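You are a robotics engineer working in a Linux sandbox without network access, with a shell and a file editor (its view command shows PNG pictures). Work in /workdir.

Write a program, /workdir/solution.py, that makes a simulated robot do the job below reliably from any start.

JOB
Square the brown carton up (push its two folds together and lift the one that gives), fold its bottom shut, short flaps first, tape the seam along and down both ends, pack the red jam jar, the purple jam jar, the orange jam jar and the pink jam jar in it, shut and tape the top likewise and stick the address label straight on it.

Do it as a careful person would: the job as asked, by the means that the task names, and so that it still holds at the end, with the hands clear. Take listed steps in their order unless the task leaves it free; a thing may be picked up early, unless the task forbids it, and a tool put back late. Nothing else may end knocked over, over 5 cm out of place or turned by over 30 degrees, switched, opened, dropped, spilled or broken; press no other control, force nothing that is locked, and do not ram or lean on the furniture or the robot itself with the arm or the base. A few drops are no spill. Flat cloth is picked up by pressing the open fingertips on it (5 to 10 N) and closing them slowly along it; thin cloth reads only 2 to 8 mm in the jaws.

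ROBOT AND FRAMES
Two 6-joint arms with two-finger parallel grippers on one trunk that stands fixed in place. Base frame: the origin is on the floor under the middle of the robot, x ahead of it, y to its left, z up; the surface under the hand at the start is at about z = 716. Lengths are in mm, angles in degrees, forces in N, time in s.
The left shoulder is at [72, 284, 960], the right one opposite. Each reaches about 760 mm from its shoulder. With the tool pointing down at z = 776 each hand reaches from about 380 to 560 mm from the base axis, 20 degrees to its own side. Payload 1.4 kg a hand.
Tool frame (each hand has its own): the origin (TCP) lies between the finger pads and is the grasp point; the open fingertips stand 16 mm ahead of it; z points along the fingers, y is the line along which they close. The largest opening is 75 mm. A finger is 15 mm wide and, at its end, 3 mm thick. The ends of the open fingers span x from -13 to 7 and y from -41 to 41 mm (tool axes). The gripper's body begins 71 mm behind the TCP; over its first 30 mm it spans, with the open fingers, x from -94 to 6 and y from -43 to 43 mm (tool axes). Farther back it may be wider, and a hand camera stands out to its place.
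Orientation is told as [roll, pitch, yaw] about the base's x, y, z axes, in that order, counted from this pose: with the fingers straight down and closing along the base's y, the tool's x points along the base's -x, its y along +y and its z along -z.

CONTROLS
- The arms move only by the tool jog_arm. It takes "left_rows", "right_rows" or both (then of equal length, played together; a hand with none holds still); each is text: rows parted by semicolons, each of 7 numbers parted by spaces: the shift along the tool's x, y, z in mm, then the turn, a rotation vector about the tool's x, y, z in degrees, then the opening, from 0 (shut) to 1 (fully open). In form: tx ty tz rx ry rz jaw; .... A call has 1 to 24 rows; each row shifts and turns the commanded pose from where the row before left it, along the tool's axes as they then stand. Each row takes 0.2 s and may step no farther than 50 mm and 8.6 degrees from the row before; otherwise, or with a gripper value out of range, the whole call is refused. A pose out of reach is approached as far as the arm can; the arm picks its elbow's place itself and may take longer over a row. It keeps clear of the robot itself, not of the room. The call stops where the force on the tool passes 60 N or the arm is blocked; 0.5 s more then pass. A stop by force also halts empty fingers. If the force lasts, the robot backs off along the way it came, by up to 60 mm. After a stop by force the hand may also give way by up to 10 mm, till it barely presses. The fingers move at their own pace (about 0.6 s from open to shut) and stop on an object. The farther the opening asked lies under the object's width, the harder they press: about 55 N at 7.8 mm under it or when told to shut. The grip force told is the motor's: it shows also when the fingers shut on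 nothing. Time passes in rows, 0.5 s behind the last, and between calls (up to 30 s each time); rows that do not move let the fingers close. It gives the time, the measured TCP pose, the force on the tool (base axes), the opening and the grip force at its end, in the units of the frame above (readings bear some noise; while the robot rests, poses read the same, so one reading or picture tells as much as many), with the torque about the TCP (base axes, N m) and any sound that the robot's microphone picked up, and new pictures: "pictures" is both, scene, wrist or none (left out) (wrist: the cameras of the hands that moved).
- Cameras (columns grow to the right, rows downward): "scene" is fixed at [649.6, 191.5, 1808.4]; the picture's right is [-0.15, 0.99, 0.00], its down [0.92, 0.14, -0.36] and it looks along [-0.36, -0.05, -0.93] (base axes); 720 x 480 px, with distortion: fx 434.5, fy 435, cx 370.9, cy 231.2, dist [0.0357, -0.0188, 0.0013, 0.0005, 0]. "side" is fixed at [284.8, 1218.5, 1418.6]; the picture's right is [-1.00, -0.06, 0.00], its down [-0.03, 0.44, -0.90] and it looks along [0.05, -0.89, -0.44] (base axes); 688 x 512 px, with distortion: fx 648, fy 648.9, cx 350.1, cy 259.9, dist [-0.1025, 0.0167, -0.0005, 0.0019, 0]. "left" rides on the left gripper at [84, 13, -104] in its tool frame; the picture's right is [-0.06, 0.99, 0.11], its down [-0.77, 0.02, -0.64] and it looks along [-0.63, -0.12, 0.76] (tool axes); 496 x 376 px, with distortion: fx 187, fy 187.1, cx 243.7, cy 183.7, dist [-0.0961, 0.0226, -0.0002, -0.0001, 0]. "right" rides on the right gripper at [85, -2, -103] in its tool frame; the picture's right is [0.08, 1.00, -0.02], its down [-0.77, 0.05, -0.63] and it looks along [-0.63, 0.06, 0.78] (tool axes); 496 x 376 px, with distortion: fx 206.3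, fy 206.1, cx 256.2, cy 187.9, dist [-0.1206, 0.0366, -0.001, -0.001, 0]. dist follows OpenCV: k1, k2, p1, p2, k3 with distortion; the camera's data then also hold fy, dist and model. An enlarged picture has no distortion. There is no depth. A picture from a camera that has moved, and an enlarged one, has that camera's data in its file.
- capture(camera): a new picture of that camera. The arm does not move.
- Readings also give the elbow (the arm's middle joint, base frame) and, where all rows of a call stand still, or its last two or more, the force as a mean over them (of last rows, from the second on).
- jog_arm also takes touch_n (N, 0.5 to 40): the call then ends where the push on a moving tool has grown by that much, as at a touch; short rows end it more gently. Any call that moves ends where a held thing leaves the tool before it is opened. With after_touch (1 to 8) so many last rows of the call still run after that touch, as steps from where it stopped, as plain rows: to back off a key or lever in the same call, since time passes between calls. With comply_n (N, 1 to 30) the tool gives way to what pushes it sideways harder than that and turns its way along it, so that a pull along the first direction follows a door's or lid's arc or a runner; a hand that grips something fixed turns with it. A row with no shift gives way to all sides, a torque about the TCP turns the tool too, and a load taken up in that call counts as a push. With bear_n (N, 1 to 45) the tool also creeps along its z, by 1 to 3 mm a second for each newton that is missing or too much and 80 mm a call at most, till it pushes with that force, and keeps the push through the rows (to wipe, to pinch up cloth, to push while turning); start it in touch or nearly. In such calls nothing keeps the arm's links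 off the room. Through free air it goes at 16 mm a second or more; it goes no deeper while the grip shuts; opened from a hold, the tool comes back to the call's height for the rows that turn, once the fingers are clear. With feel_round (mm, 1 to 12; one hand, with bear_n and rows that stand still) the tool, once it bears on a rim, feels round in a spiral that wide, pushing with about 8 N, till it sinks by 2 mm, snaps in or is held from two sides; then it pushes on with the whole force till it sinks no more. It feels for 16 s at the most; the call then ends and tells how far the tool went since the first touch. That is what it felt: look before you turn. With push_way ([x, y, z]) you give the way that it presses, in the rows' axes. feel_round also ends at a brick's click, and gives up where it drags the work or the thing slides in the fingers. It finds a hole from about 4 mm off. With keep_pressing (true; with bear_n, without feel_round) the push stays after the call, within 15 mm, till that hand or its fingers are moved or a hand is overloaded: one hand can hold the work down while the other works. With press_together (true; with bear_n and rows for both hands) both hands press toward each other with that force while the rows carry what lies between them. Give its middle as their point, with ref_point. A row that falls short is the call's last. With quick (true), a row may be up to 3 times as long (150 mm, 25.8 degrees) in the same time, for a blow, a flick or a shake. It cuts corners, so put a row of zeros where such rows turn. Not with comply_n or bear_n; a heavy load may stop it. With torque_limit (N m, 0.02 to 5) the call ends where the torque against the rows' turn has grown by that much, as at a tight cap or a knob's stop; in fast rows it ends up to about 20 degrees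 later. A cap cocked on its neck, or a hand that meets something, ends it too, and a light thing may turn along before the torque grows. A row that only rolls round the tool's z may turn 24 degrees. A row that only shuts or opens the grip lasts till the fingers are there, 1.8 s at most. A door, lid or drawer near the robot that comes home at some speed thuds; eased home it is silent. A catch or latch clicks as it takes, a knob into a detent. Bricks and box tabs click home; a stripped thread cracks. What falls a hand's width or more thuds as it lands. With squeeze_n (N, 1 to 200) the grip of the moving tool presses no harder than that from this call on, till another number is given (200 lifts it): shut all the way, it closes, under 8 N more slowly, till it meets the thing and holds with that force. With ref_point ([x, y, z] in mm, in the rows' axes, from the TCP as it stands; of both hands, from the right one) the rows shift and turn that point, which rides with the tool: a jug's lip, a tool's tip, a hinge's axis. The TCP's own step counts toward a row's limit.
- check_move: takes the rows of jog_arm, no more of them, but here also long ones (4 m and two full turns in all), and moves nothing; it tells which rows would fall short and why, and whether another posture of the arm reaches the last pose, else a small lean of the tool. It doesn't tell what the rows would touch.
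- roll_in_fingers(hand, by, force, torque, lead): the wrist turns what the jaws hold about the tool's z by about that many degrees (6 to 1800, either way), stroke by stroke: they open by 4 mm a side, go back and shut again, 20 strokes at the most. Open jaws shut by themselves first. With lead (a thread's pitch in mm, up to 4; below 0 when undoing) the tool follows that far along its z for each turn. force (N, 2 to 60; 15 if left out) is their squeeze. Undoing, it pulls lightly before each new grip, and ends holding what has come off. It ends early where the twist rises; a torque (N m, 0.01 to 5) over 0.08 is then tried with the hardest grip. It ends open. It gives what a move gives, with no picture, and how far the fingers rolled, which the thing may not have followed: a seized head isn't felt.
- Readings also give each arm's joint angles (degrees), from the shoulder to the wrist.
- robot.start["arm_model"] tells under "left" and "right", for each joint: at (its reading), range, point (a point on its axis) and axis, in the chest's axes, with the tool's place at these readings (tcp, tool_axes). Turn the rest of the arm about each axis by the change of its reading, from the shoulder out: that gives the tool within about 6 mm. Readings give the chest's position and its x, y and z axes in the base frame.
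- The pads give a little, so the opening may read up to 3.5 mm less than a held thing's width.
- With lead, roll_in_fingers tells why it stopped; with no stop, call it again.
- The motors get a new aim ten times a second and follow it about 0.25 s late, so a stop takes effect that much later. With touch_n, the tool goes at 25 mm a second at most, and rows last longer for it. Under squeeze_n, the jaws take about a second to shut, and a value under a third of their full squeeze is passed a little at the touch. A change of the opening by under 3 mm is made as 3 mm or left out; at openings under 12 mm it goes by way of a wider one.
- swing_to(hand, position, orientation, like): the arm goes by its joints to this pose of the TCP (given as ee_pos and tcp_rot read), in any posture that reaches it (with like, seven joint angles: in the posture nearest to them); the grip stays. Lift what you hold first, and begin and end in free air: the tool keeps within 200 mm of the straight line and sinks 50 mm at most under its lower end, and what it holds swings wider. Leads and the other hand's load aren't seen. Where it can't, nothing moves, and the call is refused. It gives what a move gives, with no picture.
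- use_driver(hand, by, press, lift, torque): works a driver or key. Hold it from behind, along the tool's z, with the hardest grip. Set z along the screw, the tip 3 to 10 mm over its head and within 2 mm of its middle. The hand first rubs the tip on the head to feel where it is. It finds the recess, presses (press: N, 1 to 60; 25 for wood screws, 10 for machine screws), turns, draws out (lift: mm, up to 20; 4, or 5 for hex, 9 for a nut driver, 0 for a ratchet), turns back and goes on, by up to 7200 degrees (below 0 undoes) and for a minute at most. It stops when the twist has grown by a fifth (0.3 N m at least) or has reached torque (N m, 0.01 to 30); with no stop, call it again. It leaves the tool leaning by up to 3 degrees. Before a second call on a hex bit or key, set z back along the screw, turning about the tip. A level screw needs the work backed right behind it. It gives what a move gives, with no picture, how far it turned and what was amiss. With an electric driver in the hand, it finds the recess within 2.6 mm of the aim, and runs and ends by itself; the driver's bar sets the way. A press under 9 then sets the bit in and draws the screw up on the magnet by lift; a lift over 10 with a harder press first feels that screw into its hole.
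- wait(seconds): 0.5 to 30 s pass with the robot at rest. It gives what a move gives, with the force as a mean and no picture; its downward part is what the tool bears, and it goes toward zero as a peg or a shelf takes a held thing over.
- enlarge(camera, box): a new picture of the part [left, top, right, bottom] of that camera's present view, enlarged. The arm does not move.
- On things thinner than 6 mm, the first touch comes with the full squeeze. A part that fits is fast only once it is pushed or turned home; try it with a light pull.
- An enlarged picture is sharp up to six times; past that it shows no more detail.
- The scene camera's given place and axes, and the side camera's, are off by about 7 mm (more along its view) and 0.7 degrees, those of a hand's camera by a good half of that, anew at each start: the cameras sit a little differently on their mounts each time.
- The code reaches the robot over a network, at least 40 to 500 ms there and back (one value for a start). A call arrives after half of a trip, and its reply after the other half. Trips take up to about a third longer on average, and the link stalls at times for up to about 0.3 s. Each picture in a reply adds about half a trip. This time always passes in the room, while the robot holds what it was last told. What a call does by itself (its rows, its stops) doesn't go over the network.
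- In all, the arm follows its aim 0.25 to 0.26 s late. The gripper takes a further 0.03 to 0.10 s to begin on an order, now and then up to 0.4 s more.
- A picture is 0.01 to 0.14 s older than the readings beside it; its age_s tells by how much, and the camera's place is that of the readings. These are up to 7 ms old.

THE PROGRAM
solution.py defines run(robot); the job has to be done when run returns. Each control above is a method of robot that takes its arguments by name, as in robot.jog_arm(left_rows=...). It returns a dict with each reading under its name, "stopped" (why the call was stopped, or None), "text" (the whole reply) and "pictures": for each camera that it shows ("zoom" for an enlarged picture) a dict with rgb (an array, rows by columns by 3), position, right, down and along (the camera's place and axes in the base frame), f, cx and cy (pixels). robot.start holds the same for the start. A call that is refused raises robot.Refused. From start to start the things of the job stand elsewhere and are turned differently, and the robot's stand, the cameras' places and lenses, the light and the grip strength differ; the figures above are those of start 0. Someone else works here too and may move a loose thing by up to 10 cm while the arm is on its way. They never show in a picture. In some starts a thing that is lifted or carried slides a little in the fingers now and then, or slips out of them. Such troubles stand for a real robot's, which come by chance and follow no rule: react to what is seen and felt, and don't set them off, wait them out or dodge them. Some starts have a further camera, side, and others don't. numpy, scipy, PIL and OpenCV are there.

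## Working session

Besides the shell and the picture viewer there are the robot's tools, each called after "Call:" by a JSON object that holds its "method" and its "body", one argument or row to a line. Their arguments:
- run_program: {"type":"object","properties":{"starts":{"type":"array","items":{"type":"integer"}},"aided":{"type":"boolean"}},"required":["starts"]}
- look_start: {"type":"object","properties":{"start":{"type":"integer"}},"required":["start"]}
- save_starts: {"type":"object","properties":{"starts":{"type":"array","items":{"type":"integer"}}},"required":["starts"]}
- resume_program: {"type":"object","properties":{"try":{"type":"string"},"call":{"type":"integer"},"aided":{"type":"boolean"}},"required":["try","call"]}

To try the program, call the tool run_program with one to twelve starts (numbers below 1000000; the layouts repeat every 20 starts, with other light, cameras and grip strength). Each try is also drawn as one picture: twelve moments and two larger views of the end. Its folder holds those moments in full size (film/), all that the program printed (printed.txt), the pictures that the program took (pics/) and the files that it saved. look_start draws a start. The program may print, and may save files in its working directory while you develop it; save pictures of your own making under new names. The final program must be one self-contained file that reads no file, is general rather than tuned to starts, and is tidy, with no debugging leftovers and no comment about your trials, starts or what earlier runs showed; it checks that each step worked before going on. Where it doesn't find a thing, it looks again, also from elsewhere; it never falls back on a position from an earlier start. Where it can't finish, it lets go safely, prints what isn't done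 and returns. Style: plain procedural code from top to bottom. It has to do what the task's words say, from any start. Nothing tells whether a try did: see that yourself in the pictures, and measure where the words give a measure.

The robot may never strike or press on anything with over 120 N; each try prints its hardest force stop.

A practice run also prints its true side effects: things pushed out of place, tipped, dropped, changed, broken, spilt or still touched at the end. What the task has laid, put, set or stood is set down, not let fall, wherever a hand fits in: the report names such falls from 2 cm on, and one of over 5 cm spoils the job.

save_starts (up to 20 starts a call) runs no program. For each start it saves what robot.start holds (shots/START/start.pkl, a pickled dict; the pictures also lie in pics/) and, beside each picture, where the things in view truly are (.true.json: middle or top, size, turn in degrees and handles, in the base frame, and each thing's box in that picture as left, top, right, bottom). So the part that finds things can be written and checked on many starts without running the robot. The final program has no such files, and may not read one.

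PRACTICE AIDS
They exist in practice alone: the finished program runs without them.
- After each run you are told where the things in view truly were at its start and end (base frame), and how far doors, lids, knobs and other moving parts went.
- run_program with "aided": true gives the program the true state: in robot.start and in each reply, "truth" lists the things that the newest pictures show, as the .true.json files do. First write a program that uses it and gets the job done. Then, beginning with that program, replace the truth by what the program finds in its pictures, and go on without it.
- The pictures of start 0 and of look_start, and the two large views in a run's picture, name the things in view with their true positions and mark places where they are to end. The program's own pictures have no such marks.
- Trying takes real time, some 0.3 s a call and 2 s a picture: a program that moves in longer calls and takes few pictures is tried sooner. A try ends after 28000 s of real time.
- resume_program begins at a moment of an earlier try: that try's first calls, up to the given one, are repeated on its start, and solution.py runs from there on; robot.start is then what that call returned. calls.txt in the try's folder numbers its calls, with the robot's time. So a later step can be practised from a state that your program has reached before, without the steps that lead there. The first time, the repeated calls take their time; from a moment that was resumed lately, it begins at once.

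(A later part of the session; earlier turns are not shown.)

```bash
cd /workdir && cat src/e_plan.py src/f_square.py src/g_fold.py
```

```text
# ---------------------------------------------------------------- holds, and places that leave room for them

def hold(hand, point, R, jaw=0.0, push=0 * UP, at=FINGERTIP):
    """What a hand is to do, told in the axes of the thing that it works on."""
    return hand, point, R, jaw, push, at


def shifted(holds, by, back=0.0):
    """Holds moved aside and drawn back along the fingers, without their push."""
    return [hold(hand, point + by - back * R[:, 2], R, jaw, at=at) for hand, point, R, jaw, _, at in holds]


def opposed(left, right, squeeze):
    """Two holds that also squeeze along the level line between them."""
    line = unit((right[1] - left[1]) * (1, 1, 0)) * squeeze
    return [(*one[:4], one[4] + side * line, one[5]) for one, side in ((left, 1), (right, -1))]


ROOM = (0 * X, np.eye(3))


def moved(frame, holds):
    """Holds on a thing, told in the axes in which its frame is."""
    origin, A = frame
    return [(hand, origin + A @ point, A @ R, jaw, A @ push, at) for hand, point, R, jaw, push, at in holds]


def waypoints(frame, holds):
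    ways = {}
    for one in moved(frame, holds):
        ways.setdefault(one[0], []).append(tip(*one))
    return ways


def reach(robot, frame, holds, **options):
    """Swings the hands to a hold each."""
    swing(robot, **{hand: way[0] for hand, way in waypoints(frame, holds).items()}, **options)


def work(robot, frame, *stages, step=12.0, **options):
    """Moves the hands through their holds, stage by stage."""
    move(robot, **waypoints(frame, sum(stages, [])), step=step, **options)


def home_in(robot, frame, holds, touch=0 * X, step=8.0, **options):
    """Moves a hand through holds and on, till it has made up its lag behind the last one.
    Gives the frame, moved to where the hand met the thing in the direction of a touch."""
    hand, point, R, jaw, push, at = holds[-1]
    work(robot, frame, holds, step=step, **options)
    lead = 0 * X
    for _ in range(4):
        lag = point - (fingertip(hand, at) - frame[0]) @ frame[1]
        met = touch * (lag @ touch)
        log("   lag", fm(lag))  #DEV
        if norm(lag) > 45:
            break
        if norm(lag - met) < 6:
            return frame[0] - frame[1] @ met, frame[1]
        lead = lead + 0.8 * (lag - met)
        work(robot, frame, [hold(hand, point + lead, R, jaw, push, at)], step=step)
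    if norm(lag - met) > 15:
        raise Trouble("the hand is held back")
    return frame[0] - frame[1] @ met, frame[1]


def approach(robot, frame, holds, locate):
    """Brings the hands near a thing and looks again from there, till it has stayed where it was. Gives its frame."""
    for _ in range(4):
        reach(robot, frame, holds)
        before, frame = frame, locate(robot)
        if norm(frame[0] - before[0]) < 10 and norm(rotvec(before[1].T @ frame[1])) < 6:
            return frame
    raise Trouble("the thing does not stay in its place")


def take_up(frame, holds, spheres, weight=0.0, middle=FINGERTIP):
    """Notes what a hand has taken with a hold: its balls and middle in the tool's axes, and where it can be put back."""
    hand = holds[0][0]
    S["load"][hand], S["taken"][hand] = (spheres, weight * UP, middle), moved(frame, holds)


def let_loose(hand):
    S["load"][hand] = EMPTY
    S["taken"].pop(hand, None)


def sweep(first, last, step=8):
    return np.linspace(first, last, 2 + int(abs(last - first) / step))


def grid(*ranges):
    return np.stack(np.meshgrid(*ranges, indexing="ij"), axis=-1).reshape(-1, len(ranges)).astype(float)


def placed(places, local):
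    """Balls given in a thing's own axes, for each x, y and yaw of it on the table."""
    middles = local[:, :3] @ about(2, -places[..., 2]) + (places * (1, 1, 0) + UP * S["table"])[..., None, :]
    return np.concatenate([middles, np.broadcast_to(local[:, 3:], middles.shape[:-1] + (1,))], axis=-1)


def best_place(places, bulk, stages, but=(), cost=0.0):
    """The place of a thing that leaves most room round its bulk and for the hands at the stages of a step, and that room.
    Degrees to a joint's limit count like millimetres."""
    A, spheres = about(2, places[:, 2]), placed(places, bulk)

    def postures(hand, point, R, jaw, push, at):
        q = joints(hand, places * (1, 1, 0) + UP * S["table"] + A @ (point - R @ at), A @ R)
        return hand, q + give(hand, q, push * UP, at), jaw

    stages = [[postures(*one) for one in stage] for stage in stages]
    least = np.vstack([room(spheres, None, but)[1:], (on_map(S["on table"], spheres) + 6 * bulk[:, 2]).min(axis=1),
                       *[slack(q).min(axis=1) + 20 for stage in stages for _, q, _ in stage]]).min(axis=0).clip(None, 30)
    checked = np.zeros(len(places), bool)
    while not checked[best := (least - cost).argmax()]:
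        some = np.argsort(np.where(checked, np.inf, cost - least))[:60]
        checked[some] = True
        for stage in stages:
            arms = {hand: balls(hand, q[some], jaw) for hand, q, jaw in stage}
            gaps = [room(arm, hand, but)[1:] for hand, arm in arms.items()]
            for gap in gaps:
                gap[0] += 15
            gaps += [balls_gap(*arms.values()) + 10] if len(arms) == 2 else []
            least[some] = np.vstack([least[some], *gaps]).min(axis=0)
    return places[best], least[best]


def ease(holds, but=("carton",)):
    """The least room that holds, told in the room's axes, leave the hands."""
    arms = [(hand, joints(hand, point - R @ at, R), jaw) for hand, point, R, jaw, _, at in holds]
    return min(min(slack(q).min() + 20, room(balls(hand, q, jaw), hand, but)[1:].min() + 10) for hand, q, jaw in arms)


def easiest(options, stages_of, enough=25):
    """The first option whose stages leave the hands enough room, or else most."""
    return max(options, key=lambda option: min(ease(sum(stages_of(option), [])), enough))


# ---------------------------------------------------------------- keeping track of the carton

def note_carton(numbers):
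    S["carton"], S["things"]["carton"] = numbers, list(zip(*carton_slabs(numbers)))


def relocated(view, numbers):
    """The carton's numbers after a search for its shape all round the place where it was."""
    seen, found = from_above(view, card), []
    for turned in range(-40, 41, 8):
        trial = numbers + turned * np.eye(15)[YAW]
        inside = distance_inside(covered(view, carton_slabs(trial), 0))
        weights = np.where(inside > 0, np.where(inside < 20, 1, 0.4), -1.0 * (inside > -20)).astype(np.float32)
        _, score, _, (j, i) = cv2.minMaxLoc(cv2.matchTemplate(np.pad(seen, 45), weights, cv2.TM_CCORR))
        trial[:2] += vec(i - 45, j - 45) * CELL * (view["eye"][2] - numbers[2]) / (view["eye"][2] - S["table"])
        found.append((score, *trial))
    return vec(*max(found)[1:])


def see_carton(robot, doubt, cameras=(), free=HANDS):
    """Measures the carton's numbers that are in doubt. If it is not plain to see, the free hands make way and look as well."""
    for _ in range(2):
        middle = carton_slabs(S["carton"])[0].mean(axis=0)
        views = [look(robot, "scene", middle, 300)] + [look(robot, camera) for camera in cameras]
        fits = [fit(views, brown, carton_slabs, S["carton"], doubt, (24, 14, 8, 5, 4))]
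        if fits[0][2] < 0.8:
            fits.append(fit(views, brown, carton_slabs, relocated(views[0], S["carton"]), doubt, (24, 14, 8, 5, 4)))
        numbers, cover, share = max(fits, key=lambda found: found[2])
        tell_carton(views, numbers, doubt, cover, [f[2] for f in fits])  #DEV
        if share > 0.55 and cover[0, 0] + cover[1, 1] < 16:
            return note_carton(numbers)
        cameras = free
        swing(robot, **{hand: watching(hand, middle) for hand in free})
    raise Trouble("the carton was not found")


def see_lying(robot):
    """The frame of the carton that lies on its front wall."""
    see_carton(robot, vec(20, 20, 0, 8, 0, 0, 20 * (S["carton"][SKEW] > 5), 0, 2, 10, 2, 0, 2, 2, 2))
    return lying(carton_place(), 0)


def carton_place():
    return S["carton"][[0, 1, YAW]]


# ---------------------------------------------------------------- squaring up

NEAR_PAD = vec(0, 37.5, 6)


def face_holder(force):
    return [hold("left", vec(75, 25, 9), lean(X, 40, -Y - X), 0.0, -UP * force)]


def flap_lifter(angle, force):
    """The open right hand with its near pad against the edge of the upper layer's long flap."""
    inward, onward = vec(0, cos(angle), -sin(angle)), vec(0, sin(angle), cos(angle))
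    push = force * (inward * np.interp(angle, (10, 45), (1, 0.1)) + onward * np.interp(angle, (0, 4, 25), (-0.4, 0.4, 1.7)))
    return [hold("right", vec(160, -HALF_HIGH, 9.5) - FLAP * inward, lean(Y, 14 + angle / 3, X), 1.0, push, NEAR_PAD)]


def layer_holder(x, force):
    return [hold("left", vec(x, -111, CARD), axes(vec(0.4, 0.68, -1), 0.15 * Y - X), 0.0, -UP * force)]


def fold_pusher(angle):
    push = vec(-np.interp(angle, (10, 45), (11, 6)), 0, np.interp(angle, (2, 14, 40), (0, 2, 0)))
    return [hold("right", vec(100 + 150 * cos(angle), -100, 150 * sin(angle) - 5), lean(-X, 15, -Y), 0.0, push)]


def wall_pusher(angle, force):
    part = np.interp(angle, (40, 90), (0, 1))
    point = 100 * X + (150 - 20 * part) * vec(cos(angle), 0, sin(angle)) - (1 - part) * vec(5, 0, 12) - 15 * Y
    push = force * (part * vec(-sin(angle), 0, cos(angle)) - 1.5 * (1 - part) * X)
    return [hold("right", point, lean(-X, 36, 0.5 * X - Y), 0.0, push)]


def squaring_place(places):
    """The best of some places for squaring the flat carton up, and the room there."""
    bulk = grid(np.linspace(-100, 250, 9), np.linspace(-124, 124, 7), [15], [0])
    bulk = np.vstack([bulk * (1, 1, 0.3, 1), *[grid([-103 - rise], np.linspace(-120, 120, 7), [rise], [-8]) for rise in (30, 58, 80, 106)]])
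    stages = [face_holder(20) + shifted(flap_lifter(0, 0), -12 * Y), face_holder(20) + flap_lifter(70, 0),
              layer_holder(78, 22) + shifted(fold_pusher(2), 16 * X), fold_pusher(75), layer_holder(30, 22)]
    return best_place(places, bulk, stages, ("carton",), norm((places - carton_place()) * (1, 1, 3)) / 60)


def drag_flat(robot):
    """Slides the flat carton under two fingertips to where both hands can work on it."""
    def fingers(place, down=0.0, onward=vec(0, 0, 0), up=0.0):
        points, ahead = placed(np.array([place, place + onward / 10]), np.array([(-70, 25, 8, 0), (215, 25, 8, 0)]))[..., :3]
        lengths = norm(ahead - points)[:, None] + 0.2
        pushes = down * (0.4 + lengths / lengths.max()) * (0.66 * (ahead - points) / lengths - UP)
        return [tip(hand, point + UP * up, outward(hand, point), 0.0, push) for hand, point, push in zip(HANDS, points, pushes)]

    goal, most = squaring_place(grid(np.arange(420, 540, 10), np.arange(-90, 240, 10), np.arange(-110, -69, 5)))
    log("flat goal", fm(goal), round(most))  #DEV
    for _ in range(4):
        if squaring_place(carton_place()[None])[1] > min(most - 5, 15):
            return
        swing(robot, *fingers(carton_place(), up=60))
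        see_lying(robot)
        start = carton_place()
        stages = [fingers(start, up=30), fingers(start), fingers(start, 4)]
        stages += [fingers(place, 6, goal - start) for place in np.linspace(start, goal, 6)]
        move(robot, *map(list, zip(*stages, fingers(goal, 4), fingers(goal), fingers(goal, up=60))), step=10)
        note_carton(np.r_[goal[:2], S["carton"][2], goal[2], S["carton"][TIP:]])
        see_lying(robot)


def open_folds(robot):
    """Bends up a flap of the upper layer, pins the lower layer there, and pushes the far fold in and up."""
    beside = shifted(flap_lifter(0, 0), -12 * Y)
    hover = shifted(face_holder(0) + beside, 45 * UP)
    frame = approach(robot, lying(carton_place(), 0), hover, see_lying)
    work(robot, frame, hover, face_holder(0) + beside, face_holder(20) + beside)
    work(robot, frame, flap_lifter(0, 0), *[flap_lifter(angle, 4) for angle in (0, *sweep(4, 66))], step=7, or_less=True)
    peek(robot, "lifted")  #DEV
    work(robot, frame, face_holder(20) + flap_lifter(52, 0), face_holder(0) + shifted(flap_lifter(45, 0), vec(0, -15, 15)),
         shifted(face_holder(0) + flap_lifter(45, 0), vec(0, 0, 70)))
    S["carton"][BOTTOM][2] = -34
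    beside = shifted(fold_pusher(2), 16 * X)
    hover = shifted(layer_holder(78, 0), 0, 50) + shifted(beside, 45 * UP)
    frame = approach(robot, see_lying(robot), hover, see_lying)
    work(robot, frame, hover, layer_holder(78, 0) + beside, layer_holder(78, 22) + shifted(fold_pusher(2), -3 * UP))
    peek(robot, "pinned")  #DEV
    work(robot, frame, *map(fold_pusher, sweep(2, 75)), step=7)
    peek(robot, "opened")  #DEV
    work(robot, frame, layer_holder(78, 22) + shifted(fold_pusher(65), 70 * X), layer_holder(78, 0), shifted(layer_holder(78, 0), 0, 50))
    S["carton"][SKEW] = 28


def set_creases(robot):
    """Pushes the half-open carton far over and holds it there, so that it springs back to square."""
    skew = S["carton"][SKEW]
    beside = shifted(wall_pusher(skew, 0), 35 * X)
    hover = shifted(layer_holder(30, 0), 0, 50) + shifted(beside, 30 * UP)
    frame = approach(robot, lying(carton_place(), 0), hover, see_lying)
    work(robot, frame, hover, layer_holder(30, 0) + beside, layer_holder(30, 22) + wall_pusher(skew, 0))
    work(robot, frame, *[wall_pusher(angle, 4) for angle in sweep(skew, 140)])
    peek(robot, "over")  #DEV
    robot.wait(seconds=25)
    work(robot, frame, *[wall_pusher(angle, 2) for angle in sweep(132, 84)], shifted(wall_pusher(75, 0), 60 * X))
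    work(robot, frame, layer_holder(30, 0), shifted(layer_holder(30, 0), 0, 50))
    S["carton"][SKEW] = 88


def square_up(robot):
    for _ in range(8):
        see_lying(robot)
        if S["carton"][SKEW] > 78:
            return
        if S["carton"][SKEW] > 17:
            set_creases(robot)
        else:
            drag_flat(robot)
            open_folds(robot)
    raise Trouble("the carton does not stay square")


# ---------------------------------------------------------------- standing the carton up

# A standing carton's frame lies at its middle, with x along the seam, away from the robot. The flaps that are up count as the top ones.
ON_FLAPS, ON_BOTTOM, HALF_BULK = HALF_HIGH + FLAP, HALF_HIGH + CARD, vec(104, 79, 125)


def resting(middle, turned, skew, below, above):
    """The numbers of a carton with its middle at a place."""
    numbers = np.r_[0, 0, 0, turned, skew, np.full(4, below), above]
    numbers[PLACE] = middle - carton_slabs(numbers)[0][:4].mean(axis=0)
    return numbers


def carton_frame():
    return carton_slabs(S["carton"])[0][:4].mean(axis=0), about(2, S["carton"][YAW])


def see_standing(robot, cameras=HANDS, free=None):
    taped = S["carton"][BOTTOM][0] > 45
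    doubt = np.r_[20, 20, 1.0 * taped, 10, 1.5 * taped, 0, 1 if taped else 12, np.zeros(4), np.full(4, 4)]
    see_carton(robot, doubt, cameras, cameras if free is None else free)
    return carton_frame()


def watch_carton(robot, hands=HANDS):
    swing(robot, **{hand: watching(hand, carton_frame()[0]) for hand in hands})


def flap_pinch(hand, end, slant, jaw, askew=0.0, skew=90.0):
    """A hand's fingers astride the upright short flap at the far (1) or the near (-1) end, slanting in from the hand's side."""
    side, A = (1 if hand == "left" else -1), about(2, 90 - skew)
    point = end * HALF_LONG * X + side * 15 * A[:, 1] + 102 * UP
    return [hold(hand, point, A @ about(1, askew) @ lean(-side * Y, slant, side * Y), jaw, at=0 * X)]


SLANTS = (52, 60, 44, 68, 36)


def uprighting(hand):
    """The frames through which the carton goes from lying to standing, told by the short wall that a hand holds."""
    wall, W, _ = (part[3 if hand == "left" else 1] for part in carton_slabs(S["carton"]))
    B = np.column_stack([W[:, 2], -W[:, 0], -W[:, 1]])
    goal, E = lying(S["spot"] - (0, 0, 10), ON_FLAPS)
    frames = [(wall + HALF_LONG * B[:, 0], B)]
    for part in np.linspace(0, 1, 13):
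        A = from_rotvec(rotvec(E @ B.T) * part) @ B
        middle = wall + (goal - HALF_LONG * E[:, 0] - wall) * part + HALF_LONG * A[:, 0]
        middle[2] = S["table"] + np.interp(part, (0, 0.5, 1), (8, 25, 16)) + np.abs(A[2]) @ HALF_BULK
        frames.append((middle, A))
    return frames + [(middle - 14 * UP, A)]


def stand_up(robot):
    """Takes the squared carton by a bottom flap and stands it on its top flaps."""
    def merit(option):
        hand, slant, askew = option
        holds = [moved(frame, flap_pinch(hand, -1, slant, 0.8, askew))[0] for frame in uprighting(hand)[::2]]
        return min(ease(holds), 20) - askew / 3

    hand, slant, askew = max([(hand, slant, askew) for hand in HANDS[::-1] for slant in SLANTS for askew in range(0, 30, 5)], key=merit)
    log("pinch", hand, slant, askew, round(merit((hand, slant, askew)) + askew / 3))  #DEV
    around, pinch = (flap_pinch(hand, -1, slant, jaw, askew) for jaw in (0.8, 0.0))
    swing(robot, **{other(hand): aside(other(hand))})
    approach(robot, uprighting(hand)[0], shifted(around, 0, 70), lambda robot: see_lying(robot) and uprighting(hand)[0])
    frames = uprighting(hand)
    work(robot, frames[0], shifted(around, 0, 70), around)
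    grip(robot, **{hand: 0.0})
    peek(robot, "pinched")  #DEV
    if opening(hand) < 1.0:
        raise Trouble("the flap was missed")
    work(robot, ROOM, *[moved(frame, pinch) for frame in frames[1:]], step=15)
    peek(robot, "stood")  #DEV
    grip(robot, **{hand: 0.8})
    work(robot, frames[-1], shifted(around, 30 * UP, 45))
    side = 1 if hand == "left" else -1
    note_carton(resting(lying(S["spot"], ON_FLAPS)[0], (S["spot"][2] - 10 - 12 * side, 90, 0), 90 - 12 * side, 0, -15 * vec(1 + side, 0, 1 - side, 0)))


def set_right(robot):
    """Takes the open carton by both short flaps and stands it square on the spot where it is worked on."""
    for _ in range(4):
        watch_carton(robot)
        frame, skew = see_standing(robot), S["carton"][SKEW]
        goal = lying(S["spot"], frame[0][2] - S["table"])
        if norm(frame[0] - goal[0]) < 16 and abs(S["carton"][YAW] - S["spot"][2]) < 5 and abs(skew - 90) < 3:
            return
        grasps = [(hand, end, easiest(SLANTS, lambda slant: [moved(at, flap_pinch(hand, end, slant, 0.8, 0, skew)) for at in (frame, goal)]))
                  for hand, end in zip(HANDS, (1, -1))]

        def pinches(jaw, skew):
            return sum((flap_pinch(*grasp, jaw, 0, skew) for grasp in grasps), [])

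        frame = approach(robot, frame, shifted(pinches(0.8, skew), 35 * UP, 45), see_standing)
        work(robot, frame, pinches(0.8, skew))
        grip(robot, 0.0, 0.0)
        peek(robot, "both")  #DEV
        work(robot, ROOM, moved(frame, shifted(pinches(0.0, skew), 10 * UP)), moved(goal, shifted(pinches(0.0, 90 - 0.8 * (skew - 90)), 10 * UP)),
             moved(goal, shifted(pinches(0.0, 90), 10 * UP) + pinches(0.0, 90)), degrees=4)
        peek(robot, "trued")  #DEV
        grip(robot, 0.6, 0.6)
        work(robot, goal, shifted(pinches(0.6, 90), 35 * UP, 45))
        note_carton(resting(goal[0], (S["spot"][2], 90, 0), 90, S["carton"][BOTTOM][0], S["carton"][TOP]))
    raise Trouble("the carton does not stand square")


# ---------------------------------------------------------------- folding

def flap_push(hand, hinge, out, angle, radius, R, force, jaw=0.0, at=FINGERTIP):
    """A finger on the outside of a flap that is folded in by an angle, with the downward part of its force."""
    point = hinge + (UP * cos(angle) - out * sin(angle)) * radius + (out * cos(angle) + UP * sin(angle)) * 3 + UP * 4 * sin(angle)
    return hold(hand, point, R, jaw, -UP * force * max(sin(angle), 0), at)


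def level_part(angle, force):
    """The level part of the force that folds a flap."""
    return force * min(angle / 12, 1) * cos(angle)


def far_folder(angle, force, jaw=1.0, tilt=0.0):
    """The open left hand with one finger on the far short flap; its other finger comes down on the near one."""
    return flap_push("left", vec(HALF_LONG, 14, 44.4), X, angle, 62, about(1, -tilt) @ lean(-Y, 28, Y), force, jaw, vec(0, 3 + 37 * jaw, 16))


def far_bender(angle, jaw, force=0.0):
    """The left hand's fingers astride the far short flap, turning with it."""
    A = about(1, -angle)
    return hold("left", vec(HALF_LONG, 14, 44.4) + 58 * A[:, 2], A @ lean(-Y, 28, Y), jaw, -UP * force)


def near_folder(angle, force):
    return flap_push("right", vec(-HALF_LONG, -12, 44.4), -X, angle, np.interp(angle, (35, 90), (68, 48)), lean(vec(1, 0.4, 0), 45, -Y), force)


def left_folder(angle, force):
    return flap_push("left", vec(0, HALF_SHORT, HALF_HIGH), Y, angle, np.interp(angle, (35, 90), (67, 54)), lean(-Y, 38, -X), force)


def right_folder(angle, force):
    return flap_push("right", vec(0, -HALF_SHORT, HALF_HIGH), -Y, angle, np.interp(angle, (20, 90), (62, 46)), lean(vec(0.47, 1, 0), 42, -X), force)


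def seam_holder(angle, force, x=30.0, radius=76.0):
    """The right hand's fingers on the edge of the right long flap; when it is shut, they lie across the seam."""
    way = vec(0.21, 1, 0)
    one = flap_push("right", vec(x, -HALF_SHORT, HALF_HIGH), -Y, angle, radius, lean(way, 48, way), 0, 0.0, vec(-10, 0, 7))
    return [(*one[:4], force * vec(0, cos(angle), -sin(angle)), one[5])]


def sink(robot, hand, height, most):
    """Presses the fingertips down to a height, with no more than so many newtons."""
    for _ in range(4):
        point, down = fingertip(hand), -felt(hand)[2]
        if point[2] < height + 3 or down > most - 2:
            return
        move(robot, **{hand: tip(hand, vec(*point[:2], max(height, point[2] - 12)), pose(hand)[1], None, -UP * min(down + 1, most - 4))})


def as_held(hand, frame):
    """The hold with which a hand now presses down."""
    return moved((-frame[0] @ frame[1], frame[1].T), [hold(hand, fingertip(hand), pose(hand)[1], None, felt(hand) * UP)])[0]


def fold_short_flaps(robot):
    """Holds the far short flap while the near one is folded, then folds it too. The open left hand is left holding both down."""
    ready = [far_bender(0, 0.7)] + shifted([near_folder(0, 0)], -30 * X)
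    frame = approach(robot, carton_frame(), shifted(ready, 55 * UP), see_standing)
    work(robot, frame, shifted(ready, 40 * UP), ready)
    grip(robot, 0.0)
    if opening("left") < 1.0:
        raise Trouble("the flap was missed")
    work(robot, frame, *[opposed(far_bender(0, 0.0, 7), near_folder(angle, 3.5), level_part(angle, 5)) for angle in sweep(0, 92, 4)])
    sink(robot, "right", frame[0][2] + 46, 12)
    peek(robot, "near")  #DEV
    work(robot, frame, [far_bender(angle, 0.0, 5) for angle in sweep(0, 42)], degrees=4)
    peek(robot, "bent")  #DEV
    work(robot, frame, *[opposed(far_folder(44, 4, jaw, min(42, 84 * (1 - jaw))), as_held("right", frame), 1.5) for jaw in np.linspace(0.2, 1, 9)])
    peek(robot, "opened")  #DEV
    S["carton"][TOP][1::2] = 94
    for _ in range(3):
        holding = as_held("right", frame)
        work(robot, frame, *[opposed(far_folder(angle, 3), holding, level_part(angle, 3)) for angle in sweep(46, 92, 4)])
        sink(robot, "left", frame[0][2] + 46, 14)
        peek(robot, "far")  #DEV
        frame = see_standing(robot, ())
        log("off", fm(as_held("left", frame)[1]))  #DEV
        if abs(as_held("left", frame)[1][0]) < 7:
            break
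        work(robot, frame, shifted([as_held("left", frame)], 50 * UP), shifted([far_folder(46, 0)], 8 * UP))
    work(robot, frame, shifted([near_folder(90, 0)], vec(-15, 0, 40)), shifted([near_folder(90, 0)], vec(-55, 0, 110)), step=15)
    sink(robot, "left", frame[0][2] + 40, 22)
    peek(robot, "short", ("scene", "left", "right"))  #DEV


def fold_long_flaps(robot):
    """Folds the long flaps over the short ones; the right hand is left holding the seam shut."""
    flare = min(S["carton"][TOP][2], 0)
    frame = see_standing(robot, ("right",))
    holding = as_held("left", frame)
    reach(robot, frame, shifted([right_folder(flare, 0)], vec(0, -35, 55)))
    work(robot, frame, shifted([right_folder(flare, 0)], -30 * Y))
    work(robot, frame, *[opposed(holding, right_folder(angle, 6), min((angle - flare) / 2, 5.5) * cos(angle)) for angle in sweep(flare, 45, 4)])
    peek(robot, "right")  #DEV
    leaving = [hold("left", point, holding[2], 1.0) for point in (vec(0, 35, 100), vec(0, 70, 165))]
    leaving += shifted([left_folder(0, 0)], vec(0, 35, 60)) + shifted([left_folder(0, 0)], 30 * Y)
    work(robot, frame, leaving, [right_folder(angle, 7) for angle in (50, 60, 78, 88)], step=15)
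    peek(robot, "out")  #DEV
    work(robot, frame, *[opposed(left_folder(angle, 7), right_folder(88, 11), level_part(angle, 6)) for angle in sweep(0, 92, 4)],
         [left_folder(92, 11), right_folder(90, 9)])
    S["carton"][TOP] = 90
    robot.wait(seconds=6)
    frame = see_standing(robot, ())
    work(robot, frame, *[shifted([right_folder(angle, 0)], UP * (90 - angle) / 3) for angle in (75, 60, 45)])
    S["things"].pop("carton")
    reach(robot, frame, shifted(seam_holder(48, 0), 12 * UP))
    work(robot, frame, *[seam_holder(angle, (angle - 45) / 8) for angle in sweep(50, 90)], seam_holder(90, 16))
    work(robot, frame, [left_folder(90, 0)], shifted([left_folder(90, 0)], vec(0, 60, 70)), step=15)
    note_carton(S["carton"])
    peek(robot, "held", ("scene", "left", "right"))  #DEV
```

```bash
cd /workdir && cat src/h_tape.py src/i_pack.py src/j_label.py src/k_job.py
```

```text
# ---------------------------------------------------------------- the tape gun

def gun_grasp(for_taping, jaw):
    """The left hand on the gun's handle. For taping it has to sit the other way round, for which the gun must lie across the arm's way."""
    point, R = (vec(-44, -17, -3), lean(X, 8, X)) if for_taping else (vec(-44, -17, 5), lean(X, 3, -X))
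    return [hold("left", point, R, jaw, at=0 * X)]


def gun_in_hand(for_taping):
    """The gun's frame in the tool's axes, as a grasp should leave it."""
    _, point, R, *_ = gun_grasp(for_taping, 0.0)[0]
    return -point @ R, R.T


def see_gun(robot):
    S["gun"] = search(robot, "tape gun", find_gun, "left")
    S["things"]["gun"] = gun_boxes(S["gun"])
    return lying(S["gun"], GUN_HEIGHT)


def slide_gun(robot, by):
    """Slides the gun under a fingertip on its hub, for places where the robot's beam is in the way of a grasp."""
    def finger(along=0.0, down=0.0, onward=0.0):
        middle, A = lying(S["gun"], GUN_HEIGHT)
        point = middle + A @ HUB + 26 * UP + by * along - 12 * unit(by)
        return [hold("left", point, outward("left", point), 0.0, unit(by) * onward - UP * down)]

    reach(robot, ROOM, shifted(finger(), 70 * UP))
    see_gun(robot)
    work(robot, ROOM, shifted(finger(), 30 * UP), finger(), finger(0, 20), finger(0, 20, 12), finger(1, 20, 12), finger(1, 15), finger(1),
         shifted(finger(1), 70 * UP), step=9)
    peek_gun(robot, "slid")  #DEV
    see_gun(robot)


def short_of_room(place):
    """How much farther out than at a place the gun has to lie for the hand to get round its handle."""
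    return next((out for out in range(0, 100, 5) if ease(moved(lying(place + out * X, GUN_HEIGHT), gun_grasp(False, 1.0)), S["things"]) > 8), 0)


def take_gun(robot, for_taping):
    if not for_taping and short_of_room(S["gun"]):
        slide_gun(robot, (short_of_room(S["gun"]) + 15) * X)
    around = gun_grasp(for_taping, 1.0)
    frame = approach(robot, lying(S["gun"], GUN_HEIGHT), shifted(around, 75 * UP), see_gun)
    work(robot, frame, shifted(around, 50 * UP), around)
    grip(robot, 0.0)
    if not 12 < opening("left") < 32:
        raise Trouble("the tape gun was missed")
    S["in hand"] = origin, A = gun_in_hand(for_taping)
    S["things"].pop("gun")
    take_up(frame, gun_grasp(for_taping, 0.0), np.column_stack([origin + GUN_BALLS[:, :3] @ A.T, GUN_BALLS[:, 3]]), 4, origin + A @ vec(16, -15, 0))
    work(robot, frame, shifted(gun_grasp(for_taping, 0.0), 40 * UP))
    peek_gun(robot, "taken")  #DEV


def lay_gun(robot, for_taping, place):
    frame = lying(place, GUN_HEIGHT)
    reach(robot, frame, shifted(gun_grasp(for_taping, 0.0), 40 * UP), step=22)
    work(robot, frame, gun_grasp(for_taping, 0.0), step=8)
    let_loose("left")
    work(robot, frame, gun_grasp(for_taping, 0.0))
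    grip(robot, 0.8)
    work(robot, frame, shifted(gun_grasp(for_taping, 0.8), 75 * UP))
    S["gun"], S["things"]["gun"] = place, gun_boxes(place)
    peek_gun(robot, "laid")  #DEV


def roller_hold(x, z, slant, push=0 * X, y=0.0):
    """The gun with its roller at a place over the seam, its nose slanting down and back."""
    origin, A = S["in hand"]
    nose, back = -vec(cos(slant), 0, sin(slant)), vec(-sin(slant), 0, cos(slant))
    return [hold("left", vec(x, y, z), np.column_stack([nose, back, np.cross(nose, back)]) @ A.T, 0.0, vec(*push), origin + A @ (ROLLER + vec(0, -2.5, 4)))]


def tape_ran():
    """Whether tape was heard to come off the roll, and not to part, since this was last asked."""
    heard, S["heard"] = S["heard"], []
    return "rip" in heard and "snap" not in heard


def tape_near_half(robot, frame):
    """Rolls the tape up the near wall and on to the middle of the seam. Gives the carton's frame as the roller felt it, and whether the tape ran."""
    home_in(robot, frame, roller_hold(-100, 90, 82, y=60) + roller_hold(-135, 80, 82), step=15)
    home_in(robot, frame, roller_hold(-135, 7, 82))
    frame = home_in(robot, frame, roller_hold(-115.5, 7, 82, (5, 0, 0)), X)
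    peek_gun(robot, "press", frame)  #DEV
    S["heard"].clear()
    home_in(robot, frame, roller_hold(-115.5, 42, 82, (5, 0, 1)) + roller_hold(-112, 60, 82, (3, 0, 0.5)) + roller_hold(-90, 66, 82), step=6)
    on_wall = tape_ran()
    frame = home_in(robot, frame, roller_hold(-87, 62, 82, (0.5, 0, -6)) + roller_hold(-25, 62, 76, (0.5, 0, -6)), UP, step=6)
    peek_gun(robot, "half", frame)  #DEV
    return frame, on_wall and tape_ran()


def tape_far_half(robot, frame):
    """Rolls the tape on to the seam's end and down the far wall, and tips the gun till its blade cuts. Tells whether it did."""
    frame = home_in(robot, frame, roller_hold(30, 62, 65, (0.5, 0, -6)) + roller_hold(55, 62, 50, (0.5, 0, -6)), UP, degrees=3)
    home_in(robot, frame, roller_hold(88, 62, 32, (0, 0, -5)) + roller_hold(108, 62, 30, (0, 0, -2)) + roller_hold(124, 56, 30) + roller_hold(124, 40, 30), degrees=3)
    on_top = tape_ran()
    frame = home_in(robot, frame, roller_hold(115.5, 39, 32, (-5, 0, -1), -4), X)
    peek_gun(robot, "wall", frame)  #DEV
    round_edge = tape_ran()
    home_in(robot, frame, roller_hold(115.5, 10, 32, (-5, 0, -1), -4))
    whole = on_top and round_edge and tape_ran()
    for slant in (50, 56, 62, 68):
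        if "snap" not in S["heard"]:
            work(robot, frame, roller_hold(115.5, 12, slant, (-5, 0, -1), -4), step=8, degrees=3)
    peek_gun(robot, "cut", frame)  #DEV
    work(robot, frame, roller_hold(115.5, 12, 50), roller_hold(140, 15, 45), roller_hold(140, 100, 45), step=8)
    return whole and "snap" in S["heard"]


def tape_seam(robot):
    """Lays one strip of tape up the near wall, along the seam and down the far wall. The right hand holds the carton and makes way for it."""
    holding, beside, (middle, A) = seam_holder(90, 0), seam_holder(90, 0, 0, 21), carton_frame()
    for off in (0, -7, 7, 0):
        take_gun(robot, True)
        reach(robot, (middle, A), roller_hold(-60, 100, 78, y=170), step=25)
        frame, ran = tape_near_half(robot, (middle + off * A[:, 1], A))
        if ran and holding is not beside:
            work(robot, (middle, A), holding, shifted(holding + beside, 15 * UP), beside, seam_holder(90, 14, 0, 21), step=8)
            holding = beside
        if ran:
            ran = tape_far_half(robot, frame)
            work(robot, frame, roller_hold(20, 150, 60, y=170), step=25)
        else:
            work(robot, frame, roller_hold(-25, 62, 76), roller_hold(-25, 100, 90), roller_hold(-60, 100, 78, y=170))
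        lay_gun(robot, True, S["park"])
        if ran:
            return work(robot, frame, beside, shifted(beside, vec(0, -50, 70)))
    raise Trouble("the tape did not run from end to end")


# ---------------------------------------------------------------- turning the carton over

def wall_clamp(x, z, squeeze, out=0.0, bearing=0.0):
    """Fingertips on both long walls, between which the carton can swing."""
    return opposed(hold("left", vec(x, 78.5 + out, z), lean(vec(0.3, -1, 0), 48, -X), 0.0, UP * bearing),
                   hold("right", vec(x, -78.5 - out, z), lean(vec(0.3, 1, 0), 48, -X), 0.0, UP * bearing), squeeze)


def turn_over(robot):
    """Lifts the carton by two points under its middle of mass, so that its bottom swings down, and sets it down on that."""
    frame = approach(robot, carton_frame(), wall_clamp(-25, 90, 0, 40), see_standing)
    goal = lying(S["spot"], 0)
    work(robot, frame, wall_clamp(-25, -60, 0, 30), wall_clamp(-25, -60, 0), wall_clamp(-25, -60, 5), step=10)
    peek(robot, "clamped")  #DEV
    work(robot, goal, wall_clamp(-45, 190, 5, 0, 0.5), step=10)
    S["carton"][TIP] = -90
    peek(robot, "lifted", ("scene", "left"))  #DEV
    robot.wait(seconds=3)
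    peek(robot, "swung", ("scene", "left"))  #DEV
    work(robot, goal, wall_clamp(-45, 165, 5), wall_clamp(-10, 140, 5), wall_clamp(25, 106, 5), step=6)
    peek(robot, "down", ("scene", "left"))  #DEV
    work(robot, goal, wall_clamp(25, 110, 0), wall_clamp(25, 115, 0, 35), wall_clamp(25, 230, 0, 45))
    note_carton(resting(lying(S["spot"], ON_BOTTOM)[0], (S["spot"][2], 90, 0), 90, 90, np.zeros(4)))


# ---------------------------------------------------------------- where to work

def work_spot():
    """Where on the table the standing carton can be folded, taped and turned over."""
    S["in hand"] = gun_in_hand(True)
    stages = [[far_bender(0, 0.7)], shifted([near_folder(0, 0)], -30 * X), shifted([left_folder(0, 0)], 30 * Y), shifted([right_folder(0, 0)], -30 * Y),
              [left_folder(92, 11), right_folder(88, 9)], seam_holder(90, 16), seam_holder(90, 14, 0, 21)]
    stages += [roller_hold(*at) for at in ((-130, 80, 82), (-125, 5, 82), (-20, 62, 76), (128, 62, 30), (128, -3, 32), (115, -3, 54))]
    stages = [moved((height * UP, np.eye(3)), stage) for height in (ON_FLAPS, ON_BOTTOM) for stage in stages]
    bulk = grid(np.linspace(-104, 104, 5), np.linspace(-79, 79, 4), (0, 60, 170), [10])
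    places = grid(np.arange(380, 480, 10), np.arange(-130, 170, 10), np.arange(16, 50, 4))
    return best_place(places, bulk, stages, ("carton",), norm((places - (425, -40, 28)) * (1, 0.4, 3)) / 10)


def gun_park():
    """Where the gun can lie across the left arm's way, clear of the work."""
    bulk = np.vstack([GUN_BALLS + (0, 0, GUN_HEIGHT, 0), [(*point, 0) for point in (HUB, ROLLER, vec(-10, -15, 0))]])
    stages = [shifted(gun_grasp(for_taping, 0.8), height * UP) for for_taping in (False, True) for height in (GUN_HEIGHT, 100)]
    places = grid(np.arange(200, 620, 16), np.arange(100, 640, 16), np.r_[-132:-30:8, 40:140:8])
    return best_place(places, bulk, stages, ("gun",), norm(places - S["gun"]) / 40)


# ---------------------------------------------------------------- packing the jars

JAMS = {"red": (1.05, 0.2, -0.8), "purple": (0.4, -0.1, -0.9), "orange": (0.7, 0.85, -0.4), "pink": (0.85, -0.1, -0.3)}
SLOTS = {"red": (46, 36), "purple": (46, -36), "orange": (-46, 36), "pink": (-46, -36)}
ON_LID = vec(-2, 0, -3)


def jam_samples(view, lids, lid):
    """The colours that a picture shows of a jar's side, between its lid and its paper band."""
    toward = atan(*(view["eye"] - lid[:3])[1::-1]) + np.linspace(-45, 45, 9)
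    points = lid[:3] + lid[3] * np.array([(1.08 * cos(angle), 1.08 * sin(angle), -down) for angle in toward for down in (0.75, 0.9, 1.05)])
    nearer = jar_boxes([one for one in lids if norm(one[:3] - view["eye"]) < norm(lid[:3] - view["eye"])])
    seen = in_sight(view, points) & ~pierced(view, points, joined(disc(lid[:3] - 10 * UP, lid[3] + 3), *[slab(*box) for box in nearer]))
    return sample(view["hues"], project(view, points[None]))[0][seen]


def first_jar(robot, lids, colours):
    """The lid of the jar with the first of the colours."""
    views = []
    for count in (3, 6) if len(lids) > 1 else ():
        for q in survey_postures(robot, "right", np.array(lids)[:, :3] - 20 * UP, (0.5, 0.7), 260, count):
            swing(robot, right=(*forward("right", q), 0.0))
            views.append(look(robot, "right"))
        samples = [np.vstack([jam_samples(view, lids, lid) for view in views]) for lid in lids]
        if min(map(len, samples)) >= 12:
            seen, known = np.array([np.median(some, axis=0) for some in samples]), np.array([JAMS[colour] for colour in colours])
            log("jams", *[fm(lid[:2]) + fm(x * 100) + str(len(k)) for lid, x, k in zip(lids, seen, samples)], fm(sorted((seen[list(order)] * known).sum() for order in itertools.permutations(range(len(lids))))[-2:], 2))  #DEV
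            return lids[max(itertools.permutations(range(len(lids))), key=lambda order: (seen[list(order)] * known).sum())[0]]
    if len(lids) > 1:
        raise Trouble("the jams' colours cannot be seen")
    return lids[0]


def jar_grasp(lid):
    """The tool's axes for taking a jar by its lid, as upright as the reach and the neighbours allow."""
    def merit(option):
        R = about(2, option[0]) @ about(1, option[1]) @ about(0, option[2]) @ DOWN_POSE
        least = ease([hold("right", lid[:3] + UP * rise, R, 1.0, at=ON_LID) for rise in (0, 28)], ())
        return min(least, 16) + min(least, 24) / 4 - norm(option[1:]) / 2 - abs(wrap(option[0])) / 100, R

    best = max(grid(np.arange(-180, 180, 12), (0, 5, -5, 10, -10, 16, -16), (0, 6, -6)), key=lambda option: merit(option)[0])
    log("grasp", fm(best), "%.0f" % merit(best)[0])  #DEV
    return merit(best)[1]


def take_jar(robot, colours):
    """Takes the jar of the first of the colours that are left, and gives its height."""
    for _ in range(4):
        lids = see_jars(robot, overview(robot), len(colours))
        lid = first_jar(robot, lids, colours)
        others = jar_boxes([one for one in lids if one is not lid])
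        S["things"]["jars"] = others
        R = jar_grasp(lid)
        S["things"]["jars"] = jar_boxes(lids)
        swing(robot, watching("left", carton_frame()[0], 40), tip("right", lid[:3] + 55 * UP, R, 1.0))
        again = find_lids(look(robot, "right"), lid, 45, lid[2] - S["table"], lid[3] + np.arange(-0.5, 2.1, 0.5))
        if again and norm(again[0][:2] - lid[:2]) < 12:
            break
    else:
        raise Trouble("the jar does not stay in its place")
    height, around = JAR_SHAPE * lid[3], [hold("right", lid[:3], R, 1.0, at=ON_LID)]
    home_in(robot, ROOM, shifted(around, 28 * UP))
    work(robot, ROOM, around, step=8)
    grip(robot, right=0.0)
    peek_jars(robot, "gripped")  #DEV
    if abs(opening("right") - 2 * lid[3]) > 7:
        raise Trouble("the jar was missed")
    S["things"]["jars"] = others
    take_up(ROOM, [hold("right", lid[:3], R, at=ON_LID)], np.array([(*ON_LID - down * R[2], lid[3] + 4) for down in (22, height - 22)]), 1.4, -30 * R[2])
    work(robot, ROOM, [hold("right", lid[:3] + UP * rise, R, at=ON_LID) for rise in (28, 98)])
    return ON_LID - height * R[2]


def pack_jar(robot, colour):
    foot = take_jar(robot, list(JAMS)[list(JAMS).index(colour):])
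    x, y = SLOTS[colour]

    def lowered(height, jaw=0.0):
        return [hold("right", vec(x, y, height + 2 * CARD - ON_BOTTOM), axes(-UP, y * Y), jaw, at=foot)]

    def locate(robot):
        return see_standing(robot, ("left",), free=())

    frame = approach(robot, locate(robot), lowered(192), locate)
    home_in(robot, frame, lowered(188))
    home_in(robot, frame, sum(map(lowered, np.linspace(165, 45, 5)), []), step=12)
    work(robot, frame, lowered(20), lowered(-2), step=8)
    peek_jars(robot, "in", frame)  #DEV
    if opening("right") < 35:
        raise Trouble("the jar was lost")
    let_loose("right")
    work(robot, frame, lowered(0))
    jaw = (opening("right") + 14) / 75
    grip(robot, right=jaw)
    work(robot, frame, *[lowered(height, jaw) for height in np.linspace(25, 160, 6)], step=15)
    peek_jars(robot, "out", frame)  #DEV


# ---------------------------------------------------------------- the label

# The label's frame lies at its middle, with x from its free end into the feeder.

def label_pinch(bearing, side, tilt, jaw):
    """The left hand's fingers over and under the label's free end, which they bend up by a tilt."""
    way, bend = vec(cos(bearing), sin(bearing), 0), about(1, tilt)
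    point = bend @ vec(-5 - 9 * abs(way[1]), -18 * way[1], 0) - 34 * X
    return [hold("left", point, bend @ axes(way, side * np.cross(way, UP)), jaw, at=vec(-3, 0, 14))]


def label_taking(bearing, side, tilt):
    """The pinch as it comes to the label, and as it peels it off."""
    around = label_pinch(bearing, side, tilt, 0.6)
    peeling = [shifted(label_pinch(bearing, side, max(tilt, least), 0.0), vec(x, 0, z))[0] for x, z, least in ((6, 45, 30), (25, 125, 45))]
    return shifted(around, 10 * UP, 35) + shifted(around, 0, 25) + around + peeling


def label_laying(bearing, side, tilt):
    """The pinch as it comes down with the label's hanging end first, and as it leaves."""
    pinch, freed = (label_pinch(bearing, side, tilt, jaw) for jaw in (0.0, 0.15))
    landing = [shifted(pinch, vec(x, 0, z))[0] for x, z in ((40, 115), (40, 72), (18, 48), (6, 24), (1, 7))]
    return landing + shifted(freed, 7 * UP, 30) + shifted(freed, 70 * UP, 35)


def label_presser(x, force):
    """The right hand's fingertips on the label, told in the carton's axes."""
    return [hold("right", vec(x, 20, ON_BOTTOM), lean(vec(0.6, 1, 0), 35, -X), 0.0, -UP * force)]


def label_spot(end):
    """Where the label goes, with its free end toward the robot (1) or away from it (-1)."""
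    middle, A = carton_frame()
    return middle + A @ vec(0, 22, ON_BOTTOM), A * (end, end, 1)


def see_label(robot):
    S["label"] = search(robot, "label", find_label, "left")
    S["things"]["feeder"] = feeder_boxes(S["label"])
    return lying(S["label"], FEEDER_HEIGHT)


def label_grasp():
    """The holds for taking and for laying the label that leave most room, and which way round it is laid."""
    def taking(bearing, side, tilt):
        holds = label_taking(bearing, side, tilt)
        return min(ease(moved(lying(S["label"], FEEDER_HEIGHT), holds), ("feeder",)), 20) - tilt / 4, holds, tilt

    def laying(bearing, side, tilt, end):
        holds = label_laying(bearing, side, tilt)
        pair = moved(label_spot(end), holds[-2:-1]) + moved(carton_frame(), label_presser(30 * end, 0))
        gap = balls_gap(*[balls(hand, joints(hand, point - R @ at, R)) for hand, point, R, _, _, at in pair])
        return min(ease(moved(label_spot(end), holds)), gap - 10, 20) - tilt / 4, holds, end, tilt

    options = [(max((taking(*grasp, tilt) for tilt in range(14, 70, 6)), key=lambda one: one[0]),
                max((laying(*grasp, *way) for way in grid((34, 42, 50, 58), (1, -1))), key=lambda one: one[0]), grasp)
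               for grasp in grid(np.arange(-60, 70, 10), (1, -1))]
    take, lay, grasp = max(options, key=lambda option: option[0][0] + option[1][0] - abs(option[2][0]) / 15)
    log("label grasp", fm(grasp), "take %d: %.0f" % (take[2], take[0] + take[2] / 4), "lay", fm(lay[2:]), "%.0f" % (lay[0] + lay[3] / 4))  #DEV
    return take[1], *lay[1:3]


def check_label(robot):
    view, (middle, A) = overview(robot), see_standing(robot, (), HANDS)
    peek_label(robot, "done", (middle, A))  #DEV
    place = search(robot, "label", lambda robot, view: find_label(robot, view, 2 * ON_BOTTOM), "left", view)
    corners = (placed(place, grid((-57, 57), (-38, 38), [0], [0]))[:, :3] - middle) @ A
    if (np.abs(corners) > HALF_BULK).any() or abs(wrap(place[2] - S["carton"][YAW], 180)) > 8:
        raise Trouble("the label is not straight on the carton")


def stick_label(robot):
    """Peels the label off by its free end, lays it along the seam and dabs it down."""
    watch_carton(robot)
    see_standing(robot)
    overview(robot)
    frame = see_label(robot)
    taking, laying, end = label_grasp()
    frame = approach(robot, frame, taking[:1], see_label)
    home_in(robot, frame, taking[1:2])
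    work(robot, frame, taking[2:3], step=8)
    grip(robot, 0.0)
    peek_label(robot, "shut")  #DEV
    work(robot, frame, taking[3:], step=5)
    peek_label(robot, "up")  #DEV
    _, _, R, *_, at = laying[0]
    take_up(frame, laying[-3:-2], np.array([(*at + middle @ R, 45) for middle in (vec(20, 0, -20), vec(40, 0, -55))]))
    frame = approach(robot, label_spot(end), laying[:1], lambda robot: see_standing(robot, ()) and label_spot(end))
    home_in(robot, frame, laying[:1])
    peek_label(robot, "over", frame)  #DEV
    work(robot, frame, laying[1:-2], step=6)
    let_loose("left")
    peek_label(robot, "laid", frame)  #DEV
    reach(robot, carton_frame(), shifted(label_presser(30 * end, 0), 50 * UP))
    work(robot, carton_frame(), label_presser(30 * end, 0), label_presser(30 * end, 6), step=8)
    grip(robot, 0.15)
    work(robot, frame, laying[-2:], step=6)
    peek_label(robot, "back", frame)  #DEV
    swing(robot, aside("left"))
    work(robot, carton_frame(), label_presser(30 * end, 0), shifted(label_presser(30 * end, 0), 20 * UP), step=8)
    for x in end * vec(50, 10, -15, -35, -50):
        hover = shifted(label_presser(x, 0), 20 * UP)
        work(robot, carton_frame(), hover, label_presser(x, 0), label_presser(x, 6), label_presser(x, 0), hover, step=8)
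    work(robot, carton_frame(), shifted(hover, 50 * UP))
    check_label(robot)


# ---------------------------------------------------------------- the job

def look_round(robot):
    get_to_know_arms(robot)
    take_stock(robot)
    note_carton(S["carton"])


def stand_carton(robot):
    S["spot"], most = work_spot()
    log("spot", fm(S["spot"]), round(most))  #DEV
    stand_up(robot)


def ready_gun(robot):
    """Lays the gun so that it can be taken for taping."""
    set_right(robot)
    S["things"]["zone"] = [(*lying(S["spot"] - (0, 0, 6), 100), vec(125, 100, 100))]
    S["park"], most = gun_park()
    log("park", fm(S["park"]), round(most))  #DEV
    del S["things"]["zone"]
    S.setdefault("gun's home", S["gun"] + min(short_of_room(S["gun"]), 35) * X)
    take_gun(robot, False)
    lay_gun(robot, False, S["park"])


def shut_and_tape(robot):
    set_right(robot)
    fold_short_flaps(robot)
    fold_long_flaps(robot)
    tape_seam(robot)
    watch_carton(robot)
    see_standing(robot)
    if S["carton"][TOP].min() < 80:
        raise Trouble("the flaps are not shut")


def return_gun(robot):
    take_gun(robot, False)
    lay_gun(robot, False, S["gun's home"])


def let_go(robot):
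    """Eases the hands off what they press on, puts back what they carry, and takes them out of the way."""
    for hand in HANDS:
        try:
            move(robot, **{hand: (*pose(hand), None)}, or_less=True)
            if hand in S["taken"]:
                work(robot, ROOM, [hold(hand, fingertip(hand) + 60 * UP, pose(hand)[1])], or_less=True)
                reach(robot, ROOM, shifted(S["taken"][hand], 40 * UP), step=22)
                work(robot, ROOM, S["taken"][hand], step=8, or_less=True)
                let_loose(hand)
            free = [hold(hand, fingertip(hand), pose(hand)[1], min(opening(hand) / 75 + 0.25, 1.0))]
            work(robot, ROOM, free, free, free, shifted(free, 40 * UP, 30), shifted(free, 100 * UP, 30), or_less=True)
        except (Trouble, robot.Refused) as trouble:
            print("The %s hand could not be cleared: %s" % (hand, trouble))


STEPS = [("find the things", look_round),
         ("square the carton up", square_up),
         ("stand the carton up", stand_carton),
         ("lay the tape gun ready", ready_gun),
         ("shut and tape the bottom", shut_and_tape),
         ("turn the carton over", turn_over),
         ("set the carton straight", set_right),
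         *[("pack the %s jam jar" % colour, lambda robot, colour=colour: pack_jar(robot, colour)) for colour in JAMS],
         ("shut and tape the top", shut_and_tape),
         ("put the tape gun back", return_gun),
         ("stick the label on", stick_label)]


def run(robot):
    robot = begin(robot)  #DEV
    wake(robot)
    for k, (name, step) in enumerate(STEPS):
        log("=====", k, name, round(time.time() - DEV["t0"]))  #DEV
        for _ in range(DEV.get("tries", 1)):
            try:
                step(robot)
                break
            except (Trouble, robot.Refused) as trouble:
                print("Could not %s: %s." % (name, trouble))
                log("TROUBLE", trouble, where(trouble))  #DEV
                let_go(robot)
        else:
            return print("Not done: %s." % ", ".join(name for name, _ in STEPS[k:]))
    print("The carton is packed, taped and labelled.")
    log("===== ALL DONE", round(time.time() - DEV["t0"]))  #DEV
```

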